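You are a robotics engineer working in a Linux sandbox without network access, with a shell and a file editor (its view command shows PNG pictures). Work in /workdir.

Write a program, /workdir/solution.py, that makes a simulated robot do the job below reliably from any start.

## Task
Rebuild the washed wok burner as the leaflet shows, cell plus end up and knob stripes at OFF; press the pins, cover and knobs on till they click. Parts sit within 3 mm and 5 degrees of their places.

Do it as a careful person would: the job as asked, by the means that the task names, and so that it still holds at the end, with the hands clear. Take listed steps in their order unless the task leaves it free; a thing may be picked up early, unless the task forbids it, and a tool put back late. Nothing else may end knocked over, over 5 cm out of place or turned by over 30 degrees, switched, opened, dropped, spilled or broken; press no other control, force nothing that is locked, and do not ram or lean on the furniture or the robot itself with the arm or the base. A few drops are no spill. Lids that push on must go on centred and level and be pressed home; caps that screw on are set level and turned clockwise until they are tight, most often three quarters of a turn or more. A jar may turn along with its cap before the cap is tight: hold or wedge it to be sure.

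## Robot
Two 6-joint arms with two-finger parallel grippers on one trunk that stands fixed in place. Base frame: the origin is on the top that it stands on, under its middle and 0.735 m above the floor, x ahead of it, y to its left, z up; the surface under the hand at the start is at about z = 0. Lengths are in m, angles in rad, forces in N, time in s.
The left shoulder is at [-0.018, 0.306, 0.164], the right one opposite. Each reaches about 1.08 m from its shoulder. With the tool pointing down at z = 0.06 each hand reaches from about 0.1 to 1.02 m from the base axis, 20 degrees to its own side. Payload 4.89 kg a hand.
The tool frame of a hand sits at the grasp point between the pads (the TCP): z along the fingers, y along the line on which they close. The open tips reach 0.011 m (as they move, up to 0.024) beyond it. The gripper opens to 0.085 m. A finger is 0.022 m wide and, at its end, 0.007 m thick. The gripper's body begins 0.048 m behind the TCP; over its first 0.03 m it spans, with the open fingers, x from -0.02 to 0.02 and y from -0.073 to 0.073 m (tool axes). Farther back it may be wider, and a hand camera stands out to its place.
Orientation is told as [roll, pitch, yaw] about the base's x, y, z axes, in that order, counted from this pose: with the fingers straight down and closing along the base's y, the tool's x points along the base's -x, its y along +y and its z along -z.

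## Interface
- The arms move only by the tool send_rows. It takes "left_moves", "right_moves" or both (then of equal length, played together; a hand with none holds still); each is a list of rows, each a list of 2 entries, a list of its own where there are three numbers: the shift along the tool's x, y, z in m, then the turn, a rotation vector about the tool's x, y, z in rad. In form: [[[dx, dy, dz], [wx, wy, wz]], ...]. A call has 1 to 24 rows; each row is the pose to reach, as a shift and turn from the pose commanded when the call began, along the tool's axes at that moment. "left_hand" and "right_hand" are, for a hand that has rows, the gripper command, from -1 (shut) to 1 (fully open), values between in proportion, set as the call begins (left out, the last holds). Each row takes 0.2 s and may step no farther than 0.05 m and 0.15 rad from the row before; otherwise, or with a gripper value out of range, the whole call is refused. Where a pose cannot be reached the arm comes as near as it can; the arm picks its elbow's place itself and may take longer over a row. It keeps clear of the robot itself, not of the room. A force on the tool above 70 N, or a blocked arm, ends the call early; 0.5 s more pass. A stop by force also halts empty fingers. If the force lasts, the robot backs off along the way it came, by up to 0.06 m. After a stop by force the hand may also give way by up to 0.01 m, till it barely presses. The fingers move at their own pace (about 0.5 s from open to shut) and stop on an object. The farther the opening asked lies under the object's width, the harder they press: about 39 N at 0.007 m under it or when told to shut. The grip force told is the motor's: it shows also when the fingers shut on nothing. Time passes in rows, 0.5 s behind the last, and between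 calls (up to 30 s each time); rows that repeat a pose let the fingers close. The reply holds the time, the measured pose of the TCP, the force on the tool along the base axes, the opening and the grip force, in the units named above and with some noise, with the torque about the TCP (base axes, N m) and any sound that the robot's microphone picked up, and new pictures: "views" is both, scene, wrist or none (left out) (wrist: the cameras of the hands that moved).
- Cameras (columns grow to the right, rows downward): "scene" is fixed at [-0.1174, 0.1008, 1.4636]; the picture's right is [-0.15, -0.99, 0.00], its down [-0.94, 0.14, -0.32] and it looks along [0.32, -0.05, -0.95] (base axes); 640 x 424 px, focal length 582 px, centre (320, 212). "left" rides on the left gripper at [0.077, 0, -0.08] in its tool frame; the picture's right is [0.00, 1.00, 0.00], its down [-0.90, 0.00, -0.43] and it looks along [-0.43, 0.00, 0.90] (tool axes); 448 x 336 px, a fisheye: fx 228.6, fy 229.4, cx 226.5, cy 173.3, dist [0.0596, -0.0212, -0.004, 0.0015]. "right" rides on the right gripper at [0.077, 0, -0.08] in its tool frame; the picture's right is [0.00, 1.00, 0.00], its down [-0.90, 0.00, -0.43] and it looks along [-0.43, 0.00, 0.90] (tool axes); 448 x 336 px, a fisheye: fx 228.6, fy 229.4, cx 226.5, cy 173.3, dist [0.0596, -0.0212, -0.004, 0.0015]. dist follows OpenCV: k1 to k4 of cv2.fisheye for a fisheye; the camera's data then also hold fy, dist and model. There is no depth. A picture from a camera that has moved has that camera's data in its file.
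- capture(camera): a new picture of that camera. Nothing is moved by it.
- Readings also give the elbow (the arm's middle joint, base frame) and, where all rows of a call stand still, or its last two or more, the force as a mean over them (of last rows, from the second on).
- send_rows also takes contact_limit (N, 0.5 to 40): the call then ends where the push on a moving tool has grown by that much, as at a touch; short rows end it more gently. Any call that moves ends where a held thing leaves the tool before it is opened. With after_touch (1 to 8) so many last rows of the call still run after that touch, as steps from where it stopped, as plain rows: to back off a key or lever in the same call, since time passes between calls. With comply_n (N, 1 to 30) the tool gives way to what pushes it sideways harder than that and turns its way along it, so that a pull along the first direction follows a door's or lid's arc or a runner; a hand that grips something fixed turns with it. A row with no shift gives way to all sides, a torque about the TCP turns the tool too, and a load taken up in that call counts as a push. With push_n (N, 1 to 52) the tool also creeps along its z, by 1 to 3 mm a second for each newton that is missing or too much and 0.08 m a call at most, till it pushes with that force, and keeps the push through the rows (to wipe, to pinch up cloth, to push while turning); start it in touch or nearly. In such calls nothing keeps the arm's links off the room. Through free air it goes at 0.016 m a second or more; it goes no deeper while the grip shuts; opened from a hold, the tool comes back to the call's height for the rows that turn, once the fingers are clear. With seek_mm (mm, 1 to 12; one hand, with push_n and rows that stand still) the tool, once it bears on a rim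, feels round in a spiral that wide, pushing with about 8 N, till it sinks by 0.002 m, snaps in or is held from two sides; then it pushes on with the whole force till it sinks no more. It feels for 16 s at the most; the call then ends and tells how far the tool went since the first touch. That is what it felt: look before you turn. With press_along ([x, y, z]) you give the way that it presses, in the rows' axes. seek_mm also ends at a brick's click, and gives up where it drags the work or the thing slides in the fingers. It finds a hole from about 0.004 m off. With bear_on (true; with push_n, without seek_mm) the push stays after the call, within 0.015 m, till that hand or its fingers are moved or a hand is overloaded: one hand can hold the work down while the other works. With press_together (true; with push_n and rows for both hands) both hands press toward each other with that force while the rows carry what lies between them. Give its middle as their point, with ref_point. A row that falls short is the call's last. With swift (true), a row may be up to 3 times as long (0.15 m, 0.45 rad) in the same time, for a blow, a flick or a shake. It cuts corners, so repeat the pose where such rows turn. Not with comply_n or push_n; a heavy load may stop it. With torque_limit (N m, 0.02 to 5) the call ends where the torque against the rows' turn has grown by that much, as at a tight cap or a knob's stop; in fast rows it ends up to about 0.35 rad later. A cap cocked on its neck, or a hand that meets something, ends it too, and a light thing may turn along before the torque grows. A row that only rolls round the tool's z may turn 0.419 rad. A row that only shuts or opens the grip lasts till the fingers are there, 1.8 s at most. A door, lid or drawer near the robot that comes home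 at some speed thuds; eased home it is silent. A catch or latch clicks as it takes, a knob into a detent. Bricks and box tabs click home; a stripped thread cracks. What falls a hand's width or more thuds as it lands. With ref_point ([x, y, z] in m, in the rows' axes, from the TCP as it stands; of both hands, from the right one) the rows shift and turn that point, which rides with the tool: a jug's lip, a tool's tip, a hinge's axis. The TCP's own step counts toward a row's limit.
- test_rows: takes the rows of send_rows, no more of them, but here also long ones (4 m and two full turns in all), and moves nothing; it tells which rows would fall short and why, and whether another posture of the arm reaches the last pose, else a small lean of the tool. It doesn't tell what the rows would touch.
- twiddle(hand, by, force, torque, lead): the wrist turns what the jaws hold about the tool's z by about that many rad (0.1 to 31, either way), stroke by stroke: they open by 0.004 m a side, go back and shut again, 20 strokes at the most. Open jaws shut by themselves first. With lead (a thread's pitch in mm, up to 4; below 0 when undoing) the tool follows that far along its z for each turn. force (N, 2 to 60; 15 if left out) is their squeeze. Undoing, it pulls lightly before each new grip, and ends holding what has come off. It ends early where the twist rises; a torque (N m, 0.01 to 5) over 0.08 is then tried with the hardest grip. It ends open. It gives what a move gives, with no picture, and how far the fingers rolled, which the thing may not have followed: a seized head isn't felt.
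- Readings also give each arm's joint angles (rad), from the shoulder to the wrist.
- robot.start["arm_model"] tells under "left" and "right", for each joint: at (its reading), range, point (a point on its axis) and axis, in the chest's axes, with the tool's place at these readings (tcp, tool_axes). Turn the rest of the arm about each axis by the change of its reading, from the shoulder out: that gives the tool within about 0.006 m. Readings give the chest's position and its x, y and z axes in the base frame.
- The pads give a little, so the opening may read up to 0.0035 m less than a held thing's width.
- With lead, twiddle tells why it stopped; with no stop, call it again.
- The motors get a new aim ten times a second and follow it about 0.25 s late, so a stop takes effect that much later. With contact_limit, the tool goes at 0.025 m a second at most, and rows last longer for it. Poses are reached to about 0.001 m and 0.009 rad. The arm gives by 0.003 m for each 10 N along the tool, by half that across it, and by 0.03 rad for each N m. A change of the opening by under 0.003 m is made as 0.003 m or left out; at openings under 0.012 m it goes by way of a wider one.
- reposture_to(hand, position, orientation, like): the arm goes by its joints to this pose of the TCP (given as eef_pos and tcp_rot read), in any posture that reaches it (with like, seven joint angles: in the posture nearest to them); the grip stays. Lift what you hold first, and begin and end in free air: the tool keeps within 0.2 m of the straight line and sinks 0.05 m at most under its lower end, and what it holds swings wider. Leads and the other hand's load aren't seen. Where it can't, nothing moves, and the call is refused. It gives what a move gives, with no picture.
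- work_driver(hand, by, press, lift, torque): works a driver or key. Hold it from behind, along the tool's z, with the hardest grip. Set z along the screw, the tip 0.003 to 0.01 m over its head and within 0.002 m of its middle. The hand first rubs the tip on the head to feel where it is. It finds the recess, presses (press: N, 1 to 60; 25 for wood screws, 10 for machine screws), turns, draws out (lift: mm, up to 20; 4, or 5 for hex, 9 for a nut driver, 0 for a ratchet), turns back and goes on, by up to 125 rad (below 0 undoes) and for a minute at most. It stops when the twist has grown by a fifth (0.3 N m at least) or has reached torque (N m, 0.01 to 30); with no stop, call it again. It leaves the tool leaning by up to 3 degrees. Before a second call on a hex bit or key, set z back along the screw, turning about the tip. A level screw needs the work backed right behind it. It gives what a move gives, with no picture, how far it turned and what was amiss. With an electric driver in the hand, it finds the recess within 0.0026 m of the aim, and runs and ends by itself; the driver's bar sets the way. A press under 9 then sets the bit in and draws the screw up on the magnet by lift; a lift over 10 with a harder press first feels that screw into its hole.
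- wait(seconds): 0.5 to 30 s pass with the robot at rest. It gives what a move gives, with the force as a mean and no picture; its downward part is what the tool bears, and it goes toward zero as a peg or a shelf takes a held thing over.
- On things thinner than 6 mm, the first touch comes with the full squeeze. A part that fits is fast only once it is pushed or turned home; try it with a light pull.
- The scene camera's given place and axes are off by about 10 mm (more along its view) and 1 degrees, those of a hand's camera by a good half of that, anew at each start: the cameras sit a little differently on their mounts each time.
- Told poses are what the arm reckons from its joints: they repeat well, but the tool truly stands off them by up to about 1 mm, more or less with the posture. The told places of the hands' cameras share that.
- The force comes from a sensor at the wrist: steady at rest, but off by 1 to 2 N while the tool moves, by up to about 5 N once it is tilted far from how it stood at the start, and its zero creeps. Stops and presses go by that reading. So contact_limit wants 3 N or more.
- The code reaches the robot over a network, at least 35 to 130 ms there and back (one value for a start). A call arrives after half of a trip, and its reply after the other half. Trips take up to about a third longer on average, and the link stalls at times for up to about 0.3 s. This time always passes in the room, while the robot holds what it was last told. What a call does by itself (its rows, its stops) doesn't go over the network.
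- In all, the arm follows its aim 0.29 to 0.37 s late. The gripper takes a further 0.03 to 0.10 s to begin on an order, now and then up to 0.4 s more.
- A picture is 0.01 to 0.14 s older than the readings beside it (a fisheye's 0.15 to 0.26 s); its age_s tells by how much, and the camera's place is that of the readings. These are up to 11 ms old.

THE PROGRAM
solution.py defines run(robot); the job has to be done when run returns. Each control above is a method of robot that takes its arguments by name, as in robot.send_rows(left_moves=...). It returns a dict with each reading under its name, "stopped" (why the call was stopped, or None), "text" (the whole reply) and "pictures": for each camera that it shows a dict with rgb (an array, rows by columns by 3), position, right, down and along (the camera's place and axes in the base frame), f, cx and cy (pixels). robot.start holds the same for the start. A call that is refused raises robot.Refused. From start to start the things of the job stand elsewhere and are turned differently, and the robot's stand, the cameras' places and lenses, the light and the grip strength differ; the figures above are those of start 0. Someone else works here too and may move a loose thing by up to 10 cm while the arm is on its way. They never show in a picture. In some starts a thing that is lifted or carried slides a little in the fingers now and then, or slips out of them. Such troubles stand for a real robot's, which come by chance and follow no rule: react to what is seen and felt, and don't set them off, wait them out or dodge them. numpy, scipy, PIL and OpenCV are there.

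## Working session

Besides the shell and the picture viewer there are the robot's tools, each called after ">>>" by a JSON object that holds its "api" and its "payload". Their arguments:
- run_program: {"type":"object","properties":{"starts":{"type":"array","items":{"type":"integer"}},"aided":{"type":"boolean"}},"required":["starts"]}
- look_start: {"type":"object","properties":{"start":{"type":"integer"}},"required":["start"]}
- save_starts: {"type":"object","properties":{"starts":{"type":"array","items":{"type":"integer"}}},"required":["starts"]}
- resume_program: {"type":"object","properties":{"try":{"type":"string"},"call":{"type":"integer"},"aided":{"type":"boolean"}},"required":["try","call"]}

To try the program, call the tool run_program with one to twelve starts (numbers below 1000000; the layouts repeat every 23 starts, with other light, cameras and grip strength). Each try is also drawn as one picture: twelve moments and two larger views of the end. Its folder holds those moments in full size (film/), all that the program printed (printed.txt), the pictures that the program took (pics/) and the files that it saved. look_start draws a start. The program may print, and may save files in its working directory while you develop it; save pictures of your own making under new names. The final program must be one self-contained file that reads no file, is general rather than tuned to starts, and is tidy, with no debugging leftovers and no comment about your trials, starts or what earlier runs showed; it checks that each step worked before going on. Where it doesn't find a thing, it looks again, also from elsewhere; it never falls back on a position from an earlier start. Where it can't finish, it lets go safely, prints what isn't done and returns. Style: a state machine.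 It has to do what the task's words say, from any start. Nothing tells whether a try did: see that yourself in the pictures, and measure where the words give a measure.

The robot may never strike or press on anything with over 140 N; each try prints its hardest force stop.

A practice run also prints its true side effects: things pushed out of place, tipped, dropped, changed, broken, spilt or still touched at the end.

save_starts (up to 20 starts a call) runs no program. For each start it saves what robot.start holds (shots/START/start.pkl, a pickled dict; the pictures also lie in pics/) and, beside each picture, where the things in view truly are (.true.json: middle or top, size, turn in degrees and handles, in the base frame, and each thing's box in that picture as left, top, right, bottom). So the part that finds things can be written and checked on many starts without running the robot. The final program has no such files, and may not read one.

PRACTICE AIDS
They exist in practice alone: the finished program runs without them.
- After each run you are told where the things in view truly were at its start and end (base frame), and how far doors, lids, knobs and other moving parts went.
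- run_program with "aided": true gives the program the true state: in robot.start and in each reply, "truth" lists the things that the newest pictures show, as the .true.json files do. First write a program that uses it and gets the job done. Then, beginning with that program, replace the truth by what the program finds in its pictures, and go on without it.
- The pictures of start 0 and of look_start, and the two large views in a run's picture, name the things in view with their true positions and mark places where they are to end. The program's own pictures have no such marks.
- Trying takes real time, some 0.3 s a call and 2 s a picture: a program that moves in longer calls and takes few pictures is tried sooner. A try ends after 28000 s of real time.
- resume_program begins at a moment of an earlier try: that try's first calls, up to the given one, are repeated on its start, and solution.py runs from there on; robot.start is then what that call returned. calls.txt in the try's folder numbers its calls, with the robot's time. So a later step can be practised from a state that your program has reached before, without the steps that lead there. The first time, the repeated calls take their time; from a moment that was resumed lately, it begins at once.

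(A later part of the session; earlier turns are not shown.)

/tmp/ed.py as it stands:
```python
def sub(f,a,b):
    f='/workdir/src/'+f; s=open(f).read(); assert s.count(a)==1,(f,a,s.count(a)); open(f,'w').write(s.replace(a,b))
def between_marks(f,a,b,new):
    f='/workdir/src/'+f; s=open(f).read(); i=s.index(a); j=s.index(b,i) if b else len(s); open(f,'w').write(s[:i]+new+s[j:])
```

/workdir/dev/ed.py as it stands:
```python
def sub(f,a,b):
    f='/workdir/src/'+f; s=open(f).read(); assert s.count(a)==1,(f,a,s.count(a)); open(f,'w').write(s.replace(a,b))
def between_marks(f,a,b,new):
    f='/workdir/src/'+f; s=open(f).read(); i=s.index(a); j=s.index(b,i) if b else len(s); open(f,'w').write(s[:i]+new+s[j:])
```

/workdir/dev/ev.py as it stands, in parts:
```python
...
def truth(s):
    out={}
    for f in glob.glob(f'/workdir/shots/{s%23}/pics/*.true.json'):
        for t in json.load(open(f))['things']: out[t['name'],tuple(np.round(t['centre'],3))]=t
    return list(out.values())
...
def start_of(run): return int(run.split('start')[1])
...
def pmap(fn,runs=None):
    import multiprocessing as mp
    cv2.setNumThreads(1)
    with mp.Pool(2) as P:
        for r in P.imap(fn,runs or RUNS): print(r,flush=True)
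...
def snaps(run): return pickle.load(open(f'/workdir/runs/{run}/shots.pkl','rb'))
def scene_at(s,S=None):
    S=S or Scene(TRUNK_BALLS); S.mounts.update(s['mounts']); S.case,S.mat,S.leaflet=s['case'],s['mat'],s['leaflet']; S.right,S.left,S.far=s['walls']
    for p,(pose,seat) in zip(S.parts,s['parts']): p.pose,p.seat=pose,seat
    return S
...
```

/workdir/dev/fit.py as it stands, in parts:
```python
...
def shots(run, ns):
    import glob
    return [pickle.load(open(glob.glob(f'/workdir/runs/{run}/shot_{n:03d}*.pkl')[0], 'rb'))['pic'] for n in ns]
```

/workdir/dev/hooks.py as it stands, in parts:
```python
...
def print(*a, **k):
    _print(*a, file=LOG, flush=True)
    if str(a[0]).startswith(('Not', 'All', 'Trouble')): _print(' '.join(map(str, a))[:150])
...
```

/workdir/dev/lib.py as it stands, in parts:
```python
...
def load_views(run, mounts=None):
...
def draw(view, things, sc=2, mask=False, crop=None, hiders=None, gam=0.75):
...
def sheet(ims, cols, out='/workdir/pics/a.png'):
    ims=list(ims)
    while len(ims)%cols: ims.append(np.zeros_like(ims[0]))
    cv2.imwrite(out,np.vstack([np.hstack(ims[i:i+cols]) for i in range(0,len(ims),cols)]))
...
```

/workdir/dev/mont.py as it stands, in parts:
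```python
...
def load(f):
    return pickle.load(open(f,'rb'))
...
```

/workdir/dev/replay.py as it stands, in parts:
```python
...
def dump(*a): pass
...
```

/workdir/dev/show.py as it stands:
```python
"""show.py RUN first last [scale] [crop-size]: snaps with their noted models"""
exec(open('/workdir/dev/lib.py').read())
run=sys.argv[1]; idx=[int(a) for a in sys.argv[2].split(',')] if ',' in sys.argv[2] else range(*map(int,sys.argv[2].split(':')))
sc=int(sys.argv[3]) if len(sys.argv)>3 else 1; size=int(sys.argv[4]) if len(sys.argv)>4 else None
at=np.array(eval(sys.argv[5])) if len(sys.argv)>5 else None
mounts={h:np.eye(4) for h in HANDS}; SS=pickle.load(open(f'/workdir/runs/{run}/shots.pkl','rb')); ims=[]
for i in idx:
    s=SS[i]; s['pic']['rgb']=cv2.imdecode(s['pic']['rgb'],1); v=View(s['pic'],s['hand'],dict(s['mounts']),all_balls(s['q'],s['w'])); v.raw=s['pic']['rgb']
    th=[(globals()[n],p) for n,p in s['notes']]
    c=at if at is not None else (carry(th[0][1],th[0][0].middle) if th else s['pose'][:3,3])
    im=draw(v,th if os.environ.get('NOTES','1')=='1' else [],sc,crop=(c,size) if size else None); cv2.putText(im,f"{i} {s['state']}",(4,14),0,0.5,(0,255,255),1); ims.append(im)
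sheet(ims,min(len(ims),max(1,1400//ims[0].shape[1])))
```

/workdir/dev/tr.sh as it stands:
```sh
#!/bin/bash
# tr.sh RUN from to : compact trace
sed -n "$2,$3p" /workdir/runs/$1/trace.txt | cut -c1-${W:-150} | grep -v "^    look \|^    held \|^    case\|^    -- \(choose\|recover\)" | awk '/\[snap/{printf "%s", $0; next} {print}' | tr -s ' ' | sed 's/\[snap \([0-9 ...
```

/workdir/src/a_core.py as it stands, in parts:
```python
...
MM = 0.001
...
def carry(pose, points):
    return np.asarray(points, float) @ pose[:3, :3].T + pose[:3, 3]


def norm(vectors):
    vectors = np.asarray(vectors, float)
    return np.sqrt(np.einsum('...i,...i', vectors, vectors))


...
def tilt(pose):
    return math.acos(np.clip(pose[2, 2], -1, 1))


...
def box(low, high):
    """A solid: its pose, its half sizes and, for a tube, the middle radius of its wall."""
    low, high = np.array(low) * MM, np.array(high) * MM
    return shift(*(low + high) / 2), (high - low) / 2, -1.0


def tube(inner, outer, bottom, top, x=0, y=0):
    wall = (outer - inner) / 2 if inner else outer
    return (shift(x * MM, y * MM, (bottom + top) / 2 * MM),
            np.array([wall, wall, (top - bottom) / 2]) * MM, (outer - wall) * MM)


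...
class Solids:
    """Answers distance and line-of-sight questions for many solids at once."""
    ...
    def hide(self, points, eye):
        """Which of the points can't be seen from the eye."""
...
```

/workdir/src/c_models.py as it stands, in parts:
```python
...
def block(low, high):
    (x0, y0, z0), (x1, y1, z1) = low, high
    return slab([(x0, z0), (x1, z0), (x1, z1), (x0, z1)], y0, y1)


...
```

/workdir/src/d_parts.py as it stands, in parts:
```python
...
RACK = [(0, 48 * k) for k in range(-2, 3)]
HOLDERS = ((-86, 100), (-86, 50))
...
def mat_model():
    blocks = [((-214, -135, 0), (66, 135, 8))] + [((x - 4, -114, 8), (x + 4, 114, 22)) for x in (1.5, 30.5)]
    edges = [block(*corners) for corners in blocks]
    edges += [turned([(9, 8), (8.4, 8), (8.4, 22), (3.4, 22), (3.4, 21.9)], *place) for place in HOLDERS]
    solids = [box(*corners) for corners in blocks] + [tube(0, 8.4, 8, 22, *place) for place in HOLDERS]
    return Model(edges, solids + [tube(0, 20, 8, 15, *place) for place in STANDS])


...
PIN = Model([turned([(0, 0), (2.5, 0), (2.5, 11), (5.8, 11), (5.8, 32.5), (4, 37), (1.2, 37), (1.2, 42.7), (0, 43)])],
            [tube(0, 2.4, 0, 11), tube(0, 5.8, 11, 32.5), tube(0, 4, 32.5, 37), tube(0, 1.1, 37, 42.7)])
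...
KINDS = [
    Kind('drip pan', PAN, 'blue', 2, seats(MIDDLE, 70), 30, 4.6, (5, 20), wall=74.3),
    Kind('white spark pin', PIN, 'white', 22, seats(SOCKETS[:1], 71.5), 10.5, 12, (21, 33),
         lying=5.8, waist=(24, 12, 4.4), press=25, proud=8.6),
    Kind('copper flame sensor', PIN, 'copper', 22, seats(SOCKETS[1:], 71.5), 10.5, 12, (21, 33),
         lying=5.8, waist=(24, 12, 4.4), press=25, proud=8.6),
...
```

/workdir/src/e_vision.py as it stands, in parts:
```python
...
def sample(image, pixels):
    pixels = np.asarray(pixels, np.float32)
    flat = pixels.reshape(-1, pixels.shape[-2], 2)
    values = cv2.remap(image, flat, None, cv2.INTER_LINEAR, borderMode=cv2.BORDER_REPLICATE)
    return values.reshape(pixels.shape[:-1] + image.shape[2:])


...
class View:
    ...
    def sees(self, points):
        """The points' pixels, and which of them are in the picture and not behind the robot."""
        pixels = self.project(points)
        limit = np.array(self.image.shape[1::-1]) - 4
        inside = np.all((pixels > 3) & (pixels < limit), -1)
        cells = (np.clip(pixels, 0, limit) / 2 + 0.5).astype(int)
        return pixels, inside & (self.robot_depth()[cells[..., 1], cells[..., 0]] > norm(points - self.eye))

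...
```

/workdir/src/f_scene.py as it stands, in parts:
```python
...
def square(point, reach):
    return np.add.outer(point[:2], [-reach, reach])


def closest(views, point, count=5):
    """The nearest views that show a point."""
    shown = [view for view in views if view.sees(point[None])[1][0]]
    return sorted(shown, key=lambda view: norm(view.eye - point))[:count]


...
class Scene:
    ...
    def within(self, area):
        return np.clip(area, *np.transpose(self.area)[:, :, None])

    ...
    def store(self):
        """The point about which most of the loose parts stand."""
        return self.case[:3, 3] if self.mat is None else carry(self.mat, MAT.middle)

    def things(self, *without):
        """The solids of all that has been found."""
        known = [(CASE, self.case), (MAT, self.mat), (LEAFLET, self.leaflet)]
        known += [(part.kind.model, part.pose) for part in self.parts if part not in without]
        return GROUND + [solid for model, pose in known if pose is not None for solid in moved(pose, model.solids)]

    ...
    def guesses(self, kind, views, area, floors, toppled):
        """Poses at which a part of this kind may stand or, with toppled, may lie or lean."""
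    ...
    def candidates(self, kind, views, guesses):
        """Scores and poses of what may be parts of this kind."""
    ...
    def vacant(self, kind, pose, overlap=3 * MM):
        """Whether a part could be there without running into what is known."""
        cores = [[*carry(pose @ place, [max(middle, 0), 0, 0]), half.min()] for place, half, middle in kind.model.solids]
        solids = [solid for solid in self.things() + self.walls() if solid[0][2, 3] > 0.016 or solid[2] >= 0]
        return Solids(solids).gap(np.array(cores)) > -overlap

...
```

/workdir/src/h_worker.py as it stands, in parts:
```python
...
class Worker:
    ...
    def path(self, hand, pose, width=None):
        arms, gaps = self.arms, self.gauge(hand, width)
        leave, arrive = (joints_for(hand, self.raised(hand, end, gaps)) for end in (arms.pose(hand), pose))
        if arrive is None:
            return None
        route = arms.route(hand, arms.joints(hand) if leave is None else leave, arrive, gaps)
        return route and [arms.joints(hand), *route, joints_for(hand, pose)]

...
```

View /workdir/pics/a.png

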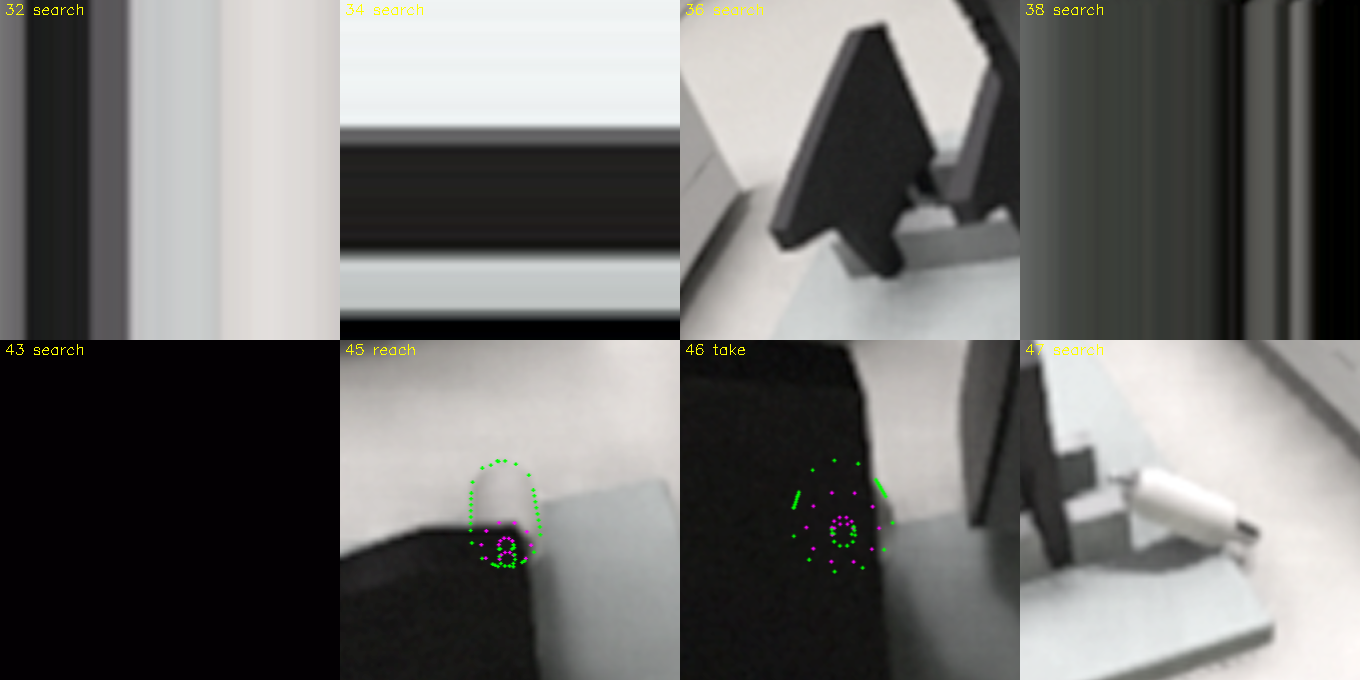

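```bash
cd /workdir; export OMP_NUM_THREADS=1 OPENBLAS_NUM_THREADS=1; n=$(grep -n "Trouble with the support arm" runs/017_start119/trace.txt | head -1 | cut -d: -f1); dev/tr.sh 017_start119 $((n-8)) $((n+70)) | head -50; echo; n=$(grep -n "Trouble with the support arm" runs/017_start121/trace.txt | head -1 | cut -d: -f1); dev/tr.sh 017_start121 $((n-8)) $((n+200)) | grep -v "support arm 0.[467].*[0-9] $" | head -70
```

```text
 #79 confirm [-0.2 0.1 0. ] 0.72
 grip 0.006 [ 0.3 -0.1 0.6] 38.4
 lift 0.006 [ 0.5 -0.3 -0.6] [0.05, 0.06, 0.0] None | 
 #80 watch [ 0.4 -0.2 0. ] [0. 0.1 0. ]
 -- bring 385.3
Trouble with the support arm: the right arm was stopped on its way: stopped in row 6 (right hand): the held thing left the tool; the commanded pose is
 recover 0.0 None | 
 Next: support arm
 -- search 389.3
 #81 #82 #83 support arm 0.77 [ 413. -393. 40.] 0.0 
 support arm 0.76 [ 413. -441. 40.] 0.0 
 support arm 0.47 [ 413. -394. 36.] 0.0 
 support arm 0.46 [ 488. -139. 99.] 0.0 
 support arm 0.77 [ 413. -393. 40.] 0.0 
 support arm 0.76 [ 413. -441. 40.] 0.0 
 support arm 0.47 [ 413. -394. 36.] 0.0 
 support arm 0.46 [ 488. -139. 99.] 0.0 
 support arm 0.51 [ 518. -231. 16.] 2.1 
 support arm 0.51 [ 424. -301. 3.] 1.57 
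 support arm 0.46 [ 517. -176. 3.] 1.57 
 support arm 0.43 [ 438. -300. 26.] 0.94 
 support arm 0.51 [ 518. -231. 16.] 2.1 
 support arm 0.51 [ 424. -301. 3.] 1.57 TAKEN
 support arm 0.46 [ 517. -176. 3.] 1.57 
 support arm 0.43 [ 438. -300. 26.] 0.94 
 Next: support arm
 -- reach 398.5
 plan support arm right 1.9 lean 0.0 0.028 True
 #84 confirm [ 0.3 0.2 -0. ] 0.75
 -- take 415.8
 down None [ 0.4316 -0.6466 0.188 ] [ 0.4 -0.1 0.8]
 #85 confirm [0.2 0.2 0. ] 0.68
 grip 0.006 [0.1 0.1 0.8] 38.1
 lift 0.006 [ 0.5 -0.3 -1.3] [0.05, 0.05, -0.01] None | 
 #86 watch [ 0. -0.6 -0. ] [ 0.3 0. -0.1]
 -- bring 422.4
 #87 watch [-0.2 0.1 -0. ] [ 0.1 -0. -0.1]
 #88 watch [ 0.1 0.3 -0. ] [-0. -0. 0.2]
 -- insert 428.6
 in [-0.02 -0.08 0.1 ] [ 0.9 -0.6 1.4] 0.006 TOUCH | 
 -- release 433.7
 open 0.014 [ 0.5 -0.7 0.8] None | 
 -- check 436.6
 #89 seated support arm [0.64, 0.52, 0.1, 0.29] [-0.3 0.1 -0. ] [-0. -0. 0.1] 0.09
 Next: support arm
 -- reach 438.3
 plan support arm right 1.6 lean 0.0 0.028 True
 #90 confirm [-0.1 -0.2 0. ] 0.67
 -- take 442.1
 down None [ 0.4337 -0.1304 0.0883] [ 0. -0.5 0.5]

 #99 confirm [-0.1 0. 0. ] 0.72
 grip 0.0059 [-0.4 0. 1.2] 27.5
 lift 0.0059 [ 0. 0.1 -1.8] [-0.01, -0.04, -0.01] None | 
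 #100 watch [-0.1 -0.3 0. ] [ 0.1 -0. -0. ]
 -- bring 502.4
Trouble with the support arm: the left arm was stopped on its way: stopped in row 10 (left hand): the held thing left the tool; the commanded pose is 
 recover 0.0 None | 
 Next: support arm
 -- search 507.5
 #114 #115 #116 #117 #118 #119 #120 #121 #122 #123 #124 #125 support arm 0.58 [180. 188. 67.] 1.59 
 support arm 0.58 [180. 188. 67.] 1.59 
 #126 #127 #128 #129 #130 #131 #132 #133 #134 #135 #136 #137 support arm 0.51 [638. 612. 25.] 0.52 
 support arm 0.51 [638. 612. 25.] 0.52 TAKEN
 Next: support arm
 -- reach 796.4
 plan support arm left 8.0 lean 0.8 0.015 (array([ 0.58 , -0.1402, -0.0113]), 0.0)
 #138 confirm [4.3 1.6 0. ] 0.31
Trouble with the support arm: it is no longer where it was
 Next: support arm
 -- search 841.4
 support arm 0.6 [253. -84. 20.] 0.88 TAKEN
 Next: support arm
 -- reach 964.8
 plan support arm left 5.1 lean 0.0 0.015 True
 #157 confirm [ 1. 1.2 -0. ] 0.37
 -- take 986.3
 down None [ 0.2969 -0.0974 0.5467] [-2.1 -1.9 -0.2]
 #158 confirm [ 1.4 -1.4 -0. ] 0.39
 down None [-0.4869 0.3837 0.1196] [-2. -2.2 -0.2]
 grip 0.0 [-2. -2.2 0.3] 22.2
Trouble with the support arm: the fingers did not close on it
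 Next: support arm
 -- search 997.0
 #159 #160 #161 support arm 0.53 [253. 11. 101.] 0.13 
```

```bash
cd /workdir; export OMP_NUM_THREADS=1 OPENBLAS_NUM_THREADS=1; n=$(grep -n "fingers did not close" runs/017_start121/trace.txt | head -1 | cut -d: -f1); dev/tr.sh 017_start121 $n $((n+50)) | head -40; NOTES=0 python3 dev/show.py 017_start119 81,82,83,102,103,104,105,106 2 340 "[0.423,-0.3,0.013]"; cp pics/a.png pics/b.png;  NOTES=0 python3 dev/show.py 017_start121 101,102,103,104,105,157,159,160 1; 
```

```text
Trouble with the support arm: the fingers did not close on it
 Next: support arm
 -- search 997.0
 #159 #160 #161 support arm 0.53 [253. 11. 101.] 0.13 
 support arm 0.53 [253. 11. 101.] 0.13 
 support arm 0.61 [ 354. -107. 15.] 1.24 
 support arm 0.5 [ 360. -106. 21.] 0.91 
 support arm 0.5 [ 354. -108. 13.] 1.21 
 support arm 0.5 [ 354. -108. 13.] 1.22 
 support arm 0.48 [275. -92. 3.] 1.57 
 support arm 0.47 [ 351. -111. 11.] 1.57 
 support arm 0.44 [ 355. -108. 14.] 1.26 
 support arm 0.61 [ 354. -107. 15.] 1.24 TAKEN
 support arm 0.5 [ 360. -106. 21.] 0.91 
 support arm 0.5 [ 354. -108. 13.] 1.21 
 support arm 0.5 [ 354. -108. 13.] 1.22 
 support arm 0.48 [275. -92. 3.] 1.57 
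 support arm 0.47 [ 351. -111. 11.] 1.57 
 support arm 0.44 [ 355. -108. 14.] 1.26 
 Next: support arm
 -- reach 1006.2
 plan support arm left 5.1 lean 0.62 0.085 (array([ 0.5798, -0.22 , -0.0113]), 0.0)
 #162 confirm [-0.7 -0.8 0. ] 0.64
 -- take 1028.8
 down None [ 0.2939 0.272 -0.0973] [-1.9 -2.4 -0.4]
 #163 confirm [ 0.5 -0.1 0. ] 0.6
 grip 0.072 [-1.8 -2.2 -0.4] 27.4
Trouble with the support arm: the hand was stopped: stopped in row 5 (left hand): the held thing left the tool; the commanded pose is now the measured
 recover 0.0 None | 
 Next: support arm
 -- search 1038.2
 #164 #165 #166 support arm 0.57 [ 353. -102. 14.] 1.17 
```

View /workdir/pics/b.png

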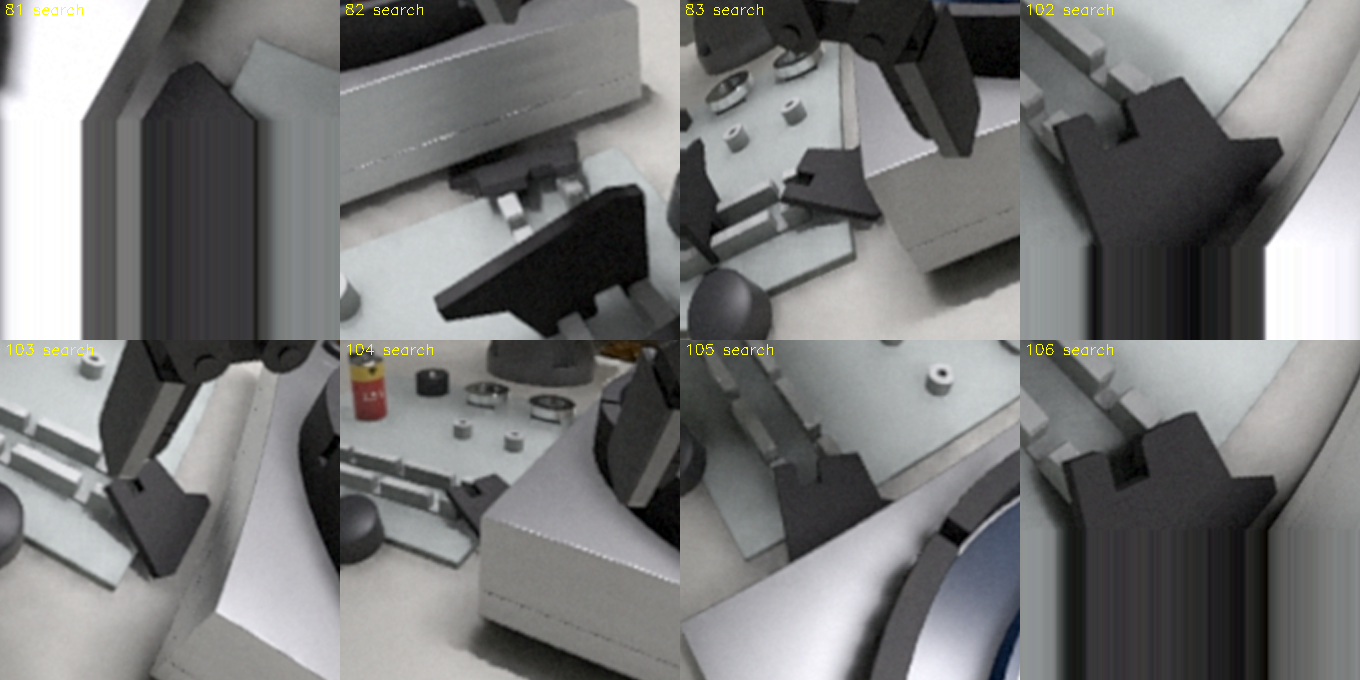

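View /workdir/pics/a.png

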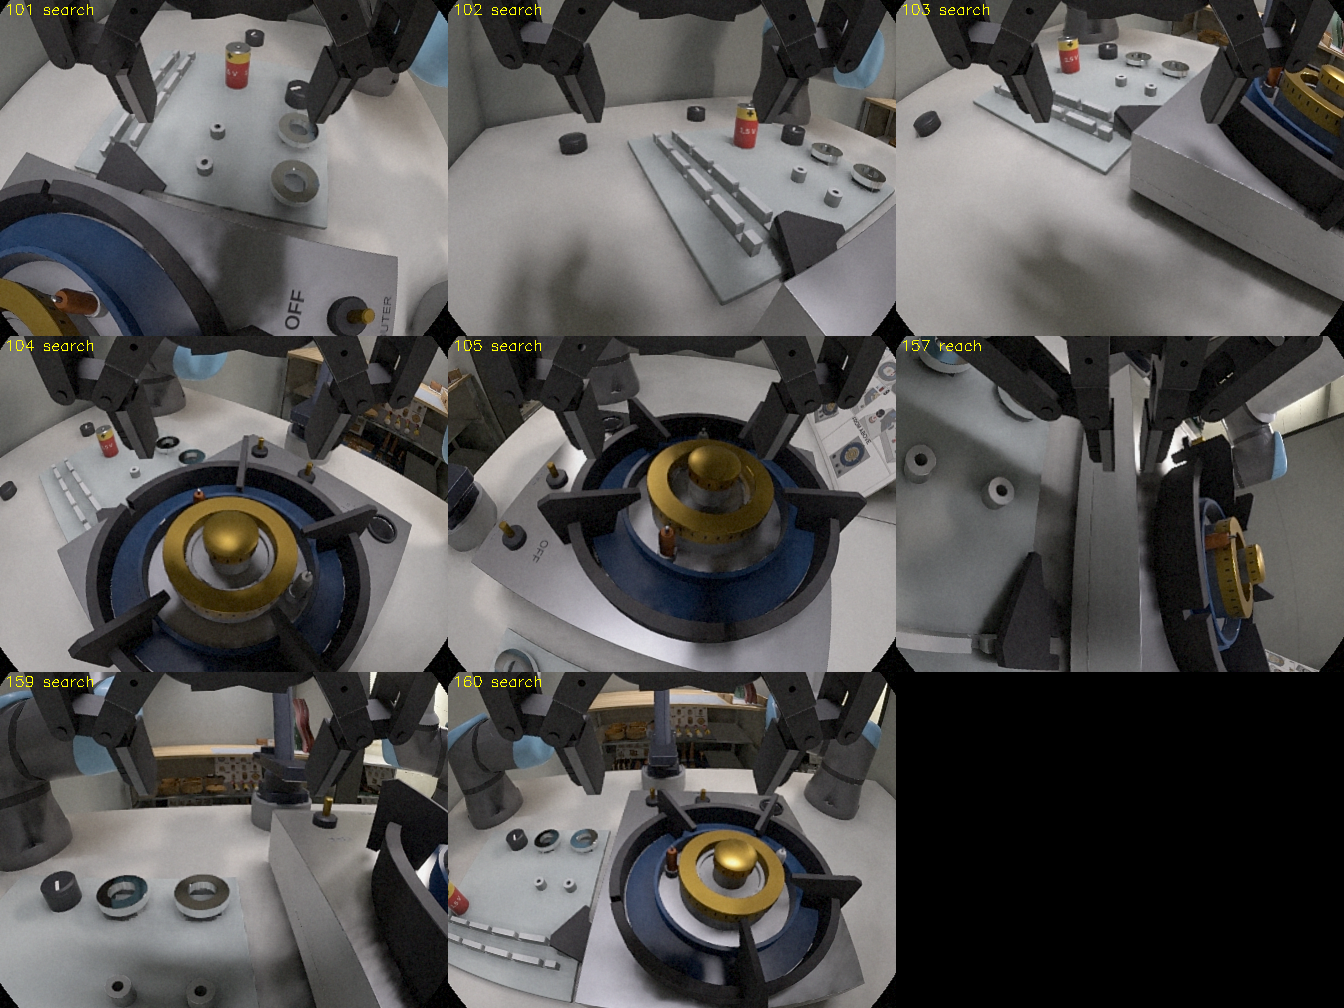

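```bash
cd /workdir; export OMP_NUM_THREADS=1 OPENBLAS_NUM_THREADS=1; cp -r src old/src_017
cat > dev/t_x.py <<'E'
exec(open('/workdir/dev/ev.py').read())
# white pin: poses at 'reach'/'take' snaps, with the views before
out=[]
for f in sorted(glob.glob('/workdir/runs/01[4679]_*/shots.pkl')):
    run=f.split('/')[-2]; SS=snaps(run); seen=[]
    for i,s in enumerate(SS):
        p,seat=s['parts'][1]
        if p is not None and seat is None and s['state']=='reach' and s['parts'][0][1] is not None and not any(norm(p[:3,3]-q[:3,3])<0.005 for q in seen):
            seen.append(p)
            if tilt(p)>0.2: print(run,i,(carry(p,PIN.middle)/MM).round(),round(tilt(p),2), [x['state'] for x in SS[i+1:i+4]])
E
python3 dev/t_x.py; grep -h "white spark pin 0.*TAKEN\|Trouble with the white" runs/016_start29/trace.txt | cut -c1-100
```

```text
014_start28 63 [ 209. -169.   81.] 0.84 ['take', 'search', 'search']
014_start28 78 [ 345. -416.   15.] 0.88 ['search', 'search', 'search']
014_start68 49 [ 451. -314.   20.] 0.9 ['take', 'take', 'bring']
016_start29 44 [ 317. -250.   16.] 1.71 ['search', 'search', 'search']
016_start29 67 [ 527. -172.    6.] 1.57 ['take', 'take', 'bring']
017_start114 45 [ 451. -313.   19.] 0.9 ['take', 'search', 'search']
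    white spark pin 0.57 [ 519. -155.   21.] 0.0 TAKEN
    white spark pin 0.62 [ 518. -154.   21.] 0.0 TAKEN
Trouble with the white spark pin: dropped
    white spark pin 0.63 [ 403. -170.   14.] 1.57 TAKEN
Trouble with the white spark pin: there is no way to grip it
    white spark pin 0.6 [ 390. -221.   14.] 1.57 TAKEN
Trouble with the white spark pin: there is no way to grip it
    white spark pin 0.63 [ 317. -250.   16.] 1.71 TAKEN
Trouble with the white spark pin: it is no longer where it was
    white spark pin 0.5 [ 377. -319.    8.] 1.55 TAKEN
Trouble with the white spark pin: there is no way to grip it
    white spark pin 0.55 [ 387. -267.   14.] 1.57 TAKEN
Trouble with the white spark pin: there is no way to grip it
    white spark pin 0.54 [ 396. -253.   14.] 1.57 TAKEN
Trouble with the white spark pin: there is no way to grip it
    white spark pin 0.51 [ 527. -172.    6.] 1.57 TAKEN
```

```bash
cd /workdir; export OMP_NUM_THREADS=1 OPENBLAS_NUM_THREADS=1; cat > dev/t_x.py <<'E'
exec(open('/workdir/dev/ev.py').read())
ims=[]
for run,i in [('016_start29',67),('014_start68',49),('017_start114',45),('017_start115',None),('017_start118',None),('017_start122',None)]:
    SS=snaps(run)
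    if i is None: i=next(k for k,s in enumerate(SS) if s['state']=='reach' and s['parts'][0][1] is not None)
    S=scene_at(SS[i]); V,_=load_views(run,S.mounts); p=SS[i]['parts'][1][0]; m=carry(p,PIN.middle)
    H=Solids(S.things(S.parts[1]))
    near=[v for v in closest(V[max(0,i-30):i+1],m,12) if not H.hide(m[None],v.eye)[0]][:6]
    ims+=[draw(v,[],5,crop=(m,220),gam=1.3) for v in (near*6)[:6]]
sheet(ims,6)
E
python3 dev/t_x.py
```

```text
(no output)
```

View /workdir/pics/a.png

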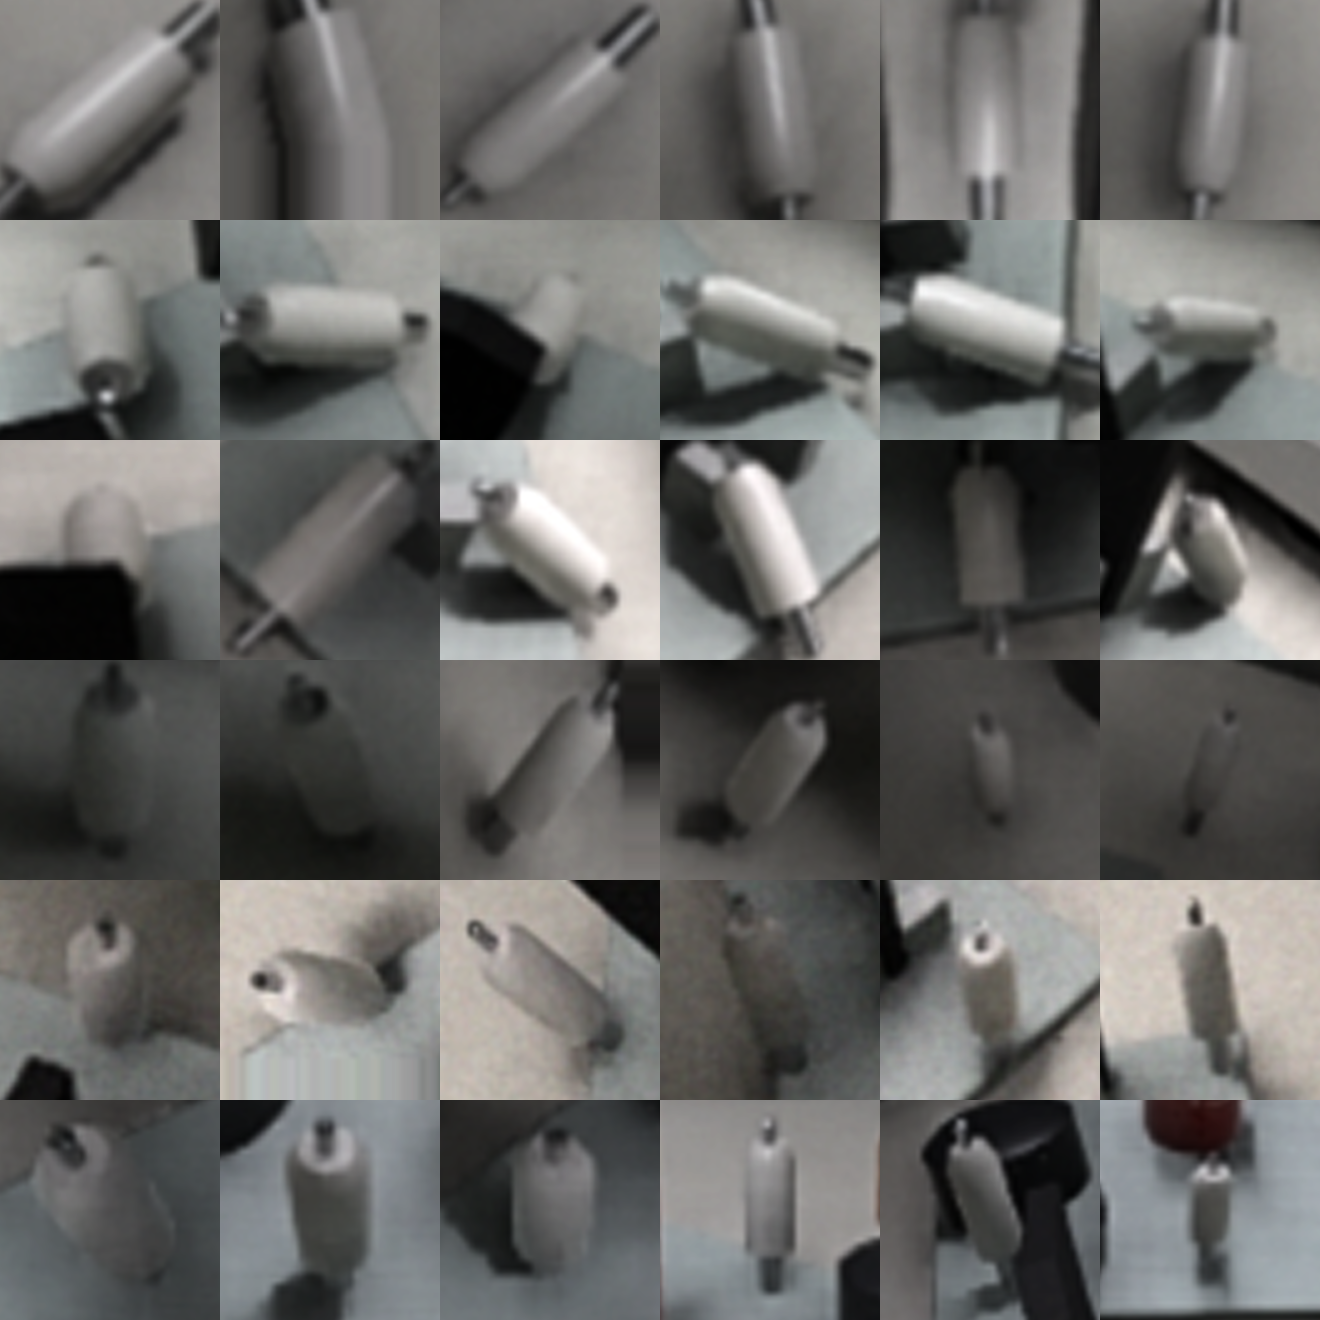

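```bash
cd /workdir; export OMP_NUM_THREADS=1 OPENBLAS_NUM_THREADS=1; python3 - <<'E'
exec(open('/workdir/dev/ed.py').read())
sub('d_parts.py',"""    blocks = [((-214, -135, 0), (66, 135, 8))] + [((x - 4, -114, 8), (x + 4, 114, 22)) for x in (1.5, 30.5)]
    edges = [block(*corners) for corners in blocks]
""","""    board, rails = ((-214, -135, 0), (66, 135, 8)), (1.5, 30.5)
    edges = [block(*board)] + [block((x - 4, -114, 8), (x + 4, 114, 22)) for x in rails]
""")
sub('d_parts.py',"""    solids = [box(*corners) for corners in blocks] + [tube(0, 8.4, 8, 22, *place) for place in HOLDERS]
""","""    ends = np.reshape([-114, *(y + side for _, y in RACK for side in (-3.5, 3.5)), 114], (-1, 2))
    solids = [box(*board)] + [box((x - 4, low, 8), (x + 4, high, 22)) for x in rails for low, high in ends]
    solids += [tube(0, 8.4, 8, 22, *place) for place in HOLDERS]
""")
sub('f_scene.py',"""if solid[0][2, 3] > 0.016 or solid[2] >= 0]""","""if solid[0][2, 3] > 5 * MM]""")
E
cat > dev/t_white.py <<'E'
exec(open('/workdir/dev/ev.py').read())
def feats(pose,views,H):
    r=[]
    for v in views:
        def lv(zs,rad):
            P=carry(pose,(np.array([[x*rad,y*rad,z] for z in zs for x,y in ((0,0),(1,0),(-1,0),(0,1),(0,-1))]))*MM); px,seen=v.sees(P); seen&=~H.hide(P,v.eye)
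            return sample(v.image,px).mean(-1) if seen.mean()>0.5 else np.full(len(P),np.nan)
        b=np.median(lv((15,20,25,30),2)); r.append([np.percentile(lv((2,4,6,8),1.5),20)/b,np.percentile(lv((39,40.5,42),0.7),20)/b,b])
    import warnings; warnings.simplefilter('ignore')
    return np.nanmedian(r,0)
def f(job):
    run,a,b,true=job; SS=snaps(run)
    if a is None: a,b=0,next(i for i,s in enumerate(SS) if s['state'] not in ('','survey','close'))
    S=scene_at(SS[b]); V,_=load_views(run,S.mounts); V=V[a:b]; S.parts[1].pose=None; k=KINDS[1]
    if true is None: true=next(t['centre'] for t in truth(start_of(run)) if 'white' in t['name'])
    H=Solids(S.things()); out=[]; t0=time.time()
    for top in (False,True):
        area=S.within(square(S.store(),0.27)) if top else S.area
        for sc,p in S.candidates(k,V,S.guesses(k,V,area,(0.004,),top)):
            m=carry(p,PIN.middle)
            if sc>0.3 and S.vacant(k,p): out.append((run,top,sc,norm(m-true),tilt(p),*feats(p,closest(V,m),H),*m))
    pickle.dump(out,open(f'/tmp/white_{run}_{a}.pkl','wb')); return run,len(out),round(time.time()-t0)
jobs=[('016_start29',36,45,(.527,-.172,.006)),('016_start29',55,67,(.527,-.172,.006)),('017_start114',31,45,None),('017_start114',46,56,None)]
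jobs+=[(os.path.basename(os.path.dirname(f)),None,None,None) for f in sorted(glob.glob('/workdir/runs/01[67]_*/shots.pkl'))]
pmap(f,jobs)
E
nohup python3 dev/t_white.py > /tmp/white.log 2>&1 &
sleep 100; cat /tmp/white.log
```

```text
('016_start29', 23, 57)
('016_start29', 28, 73)
```

```bash
cd /workdir; export OMP_NUM_THREADS=1 OPENBLAS_NUM_THREADS=1; sleep 420; cat /tmp/white.log | tail -3; python3 - <<'E'
import pickle,glob,numpy as np
np.set_printoptions(suppress=True,precision=2,linewidth=160)
R=[r for f in sorted(glob.glob('/tmp/white_*.pkl')) for r in pickle.load(open(f,'rb'))]
print('true')
for r in R:
    if r[3]<0.004 and (not r[1] or r[4]>0.5 and ('29' in r[0] or '114' in r[0])): print(r[0][4:],r[1],np.array(r[2:8]))
F=[r for r in R if r[3]>0.015]
print('false',len(F))
for r in sorted(F,key=lambda r:-r[2])[:28]: print(r[0][4:],r[1],np.array(r[2:]))
E
```

```text
('016_start21', 42, 102)
('016_start29', 26, 94)
('016_start33', 25, 75)
true
start14 False [0.55 0.   0.   0.85 0.87 0.66]
start15 False [0.64 0.   0.   0.7  0.75 0.79]
start17 False [0.5  0.   0.   0.79 0.78 0.9 ]
start18 False [0.64 0.   0.   0.67 0.63 0.68]
start19 False [0.6  0.   0.   0.73 0.74 1.06]
start20 False [0.61 0.   0.   0.38 0.82 0.9 ]
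start21 False [0.62 0.   0.   0.78 0.78 0.73]
start29 False [0.62 0.   0.   0.65 0.81 1.18]
start29 True [0.51 0.   1.57 0.65 0.59 1.04]
start29 True [0.51 0.   1.57 0.65 0.59 1.04]
start29 True [0.4  0.   1.57 0.59 0.78 1.14]
start29 True [0.41 0.   1.57 0.65 0.69 1.14]
start29 True [0.41 0.   1.57 0.65 0.69 1.14]
start29 True [0.38 0.   1.57 0.89 0.87 0.81]
start29 True [0.51 0.   1.57 0.63 0.74 0.99]
start29 True [0.47 0.   1.57 0.77 0.68 0.89]
start29 True [0.51 0.   1.57 0.63 0.74 0.99]
start29 True [0.51 0.   1.57 0.63 0.74 0.99]
start29 True [0.47 0.   1.57 0.77 0.68 0.89]
start29 True [0.36 0.   1.57 0.86 0.85 0.83]
start33 False [0.6  0.   0.   0.79 1.05 1.12]
start114 True [0.56 0.   0.9  0.7  0.57 0.86]
start114 True [0.56 0.   0.9  0.71 0.58 0.86]
false 390
start29 True [ 0.56  0.14  1.56   nan   nan   nan  0.38 -0.17  0.01]
start33 True [ 0.54  0.13  1.57   nan   nan   nan  0.46 -0.32  0.01]
start21 True [ 0.51  0.27  0.5    nan   nan   nan  0.4  -0.35  0.03]
start114 True [ 0.5   0.21  1.18  1.04   nan  0.26  0.31 -0.47  0.02]
start33 True [ 0.5   0.14  1.62   nan   nan   nan  0.47 -0.32  0.  ]
start21 True [ 0.49  0.36  1.57  0.64  2.39  0.18  0.48 -0.27  0.01]
start17 True [ 0.49  0.31  1.51   nan   nan   nan  0.27 -0.06  0.01]
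start114 True [ 0.49  0.21  1.19  1.05   nan  0.26  0.31 -0.47  0.02]
start19 True [ 0.48  0.25  1.57   nan  0.99  1.18  0.38 -0.35  0.01]
start17 False [0.47 1.02 0.   0.99 0.96 0.65 0.6  0.64 0.02]
start29 True [ 0.46  0.36  1.57   nan   nan   nan  0.16 -0.12  0.01]
start21 True [ 0.46  0.33  1.57  0.93  1.    1.17  0.29 -0.31  0.01]
start20 True [ 0.46  0.36  1.57  0.87  1.02  0.91  0.51 -0.33  0.01]
start20 True [ 0.45  0.3   1.57  1.    0.9   0.92  0.35 -0.28  0.01]
start15 True [ 0.45  0.36  1.57  0.93  0.87  0.67  0.39 -0.29  0.01]
start114 True [ 0.45  0.23  1.57  1.09  0.98  0.32  0.23 -0.26  0.01]
start114 True [ 0.45  0.23  1.57  1.09  0.98  0.32  0.23 -0.26  0.01]
start21 True [ 0.45  0.23  1.57  0.93  0.94  0.98  0.49 -0.41  0.01]
start29 True [ 0.44  0.41  1.57  0.96  0.98  0.33  0.13 -0.02  0.01]
start21 True [ 0.44  0.17  1.57   nan   nan   nan  0.48 -0.48  0.01]
start15 True [ 0.44  0.35  1.57  0.94  0.95  0.63  0.38 -0.29  0.01]
start33 True [ 0.44  0.09  1.54   nan   nan   nan  0.42 -0.32  0.01]
start29 True [ 0.43  0.37  1.25   nan   nan   nan  0.17 -0.12  0.01]
start21 True [ 0.43  0.17  1.57   nan  0.92  1.1   0.48 -0.48  0.01]
start21 True [ 0.43  0.22  1.57  0.95  0.93  0.98  0.49 -0.42  0.01]
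start114 True [ 0.43  0.13  1.57  1.01  0.91  0.97  0.33 -0.26  0.01]
start18 True [ 0.43  0.25  1.52   nan   nan   nan  0.29 -0.11  0.  ]
start15 True [ 0.42  0.41  1.57  0.97  0.97  0.91  0.47 -0.29  0.01]
```

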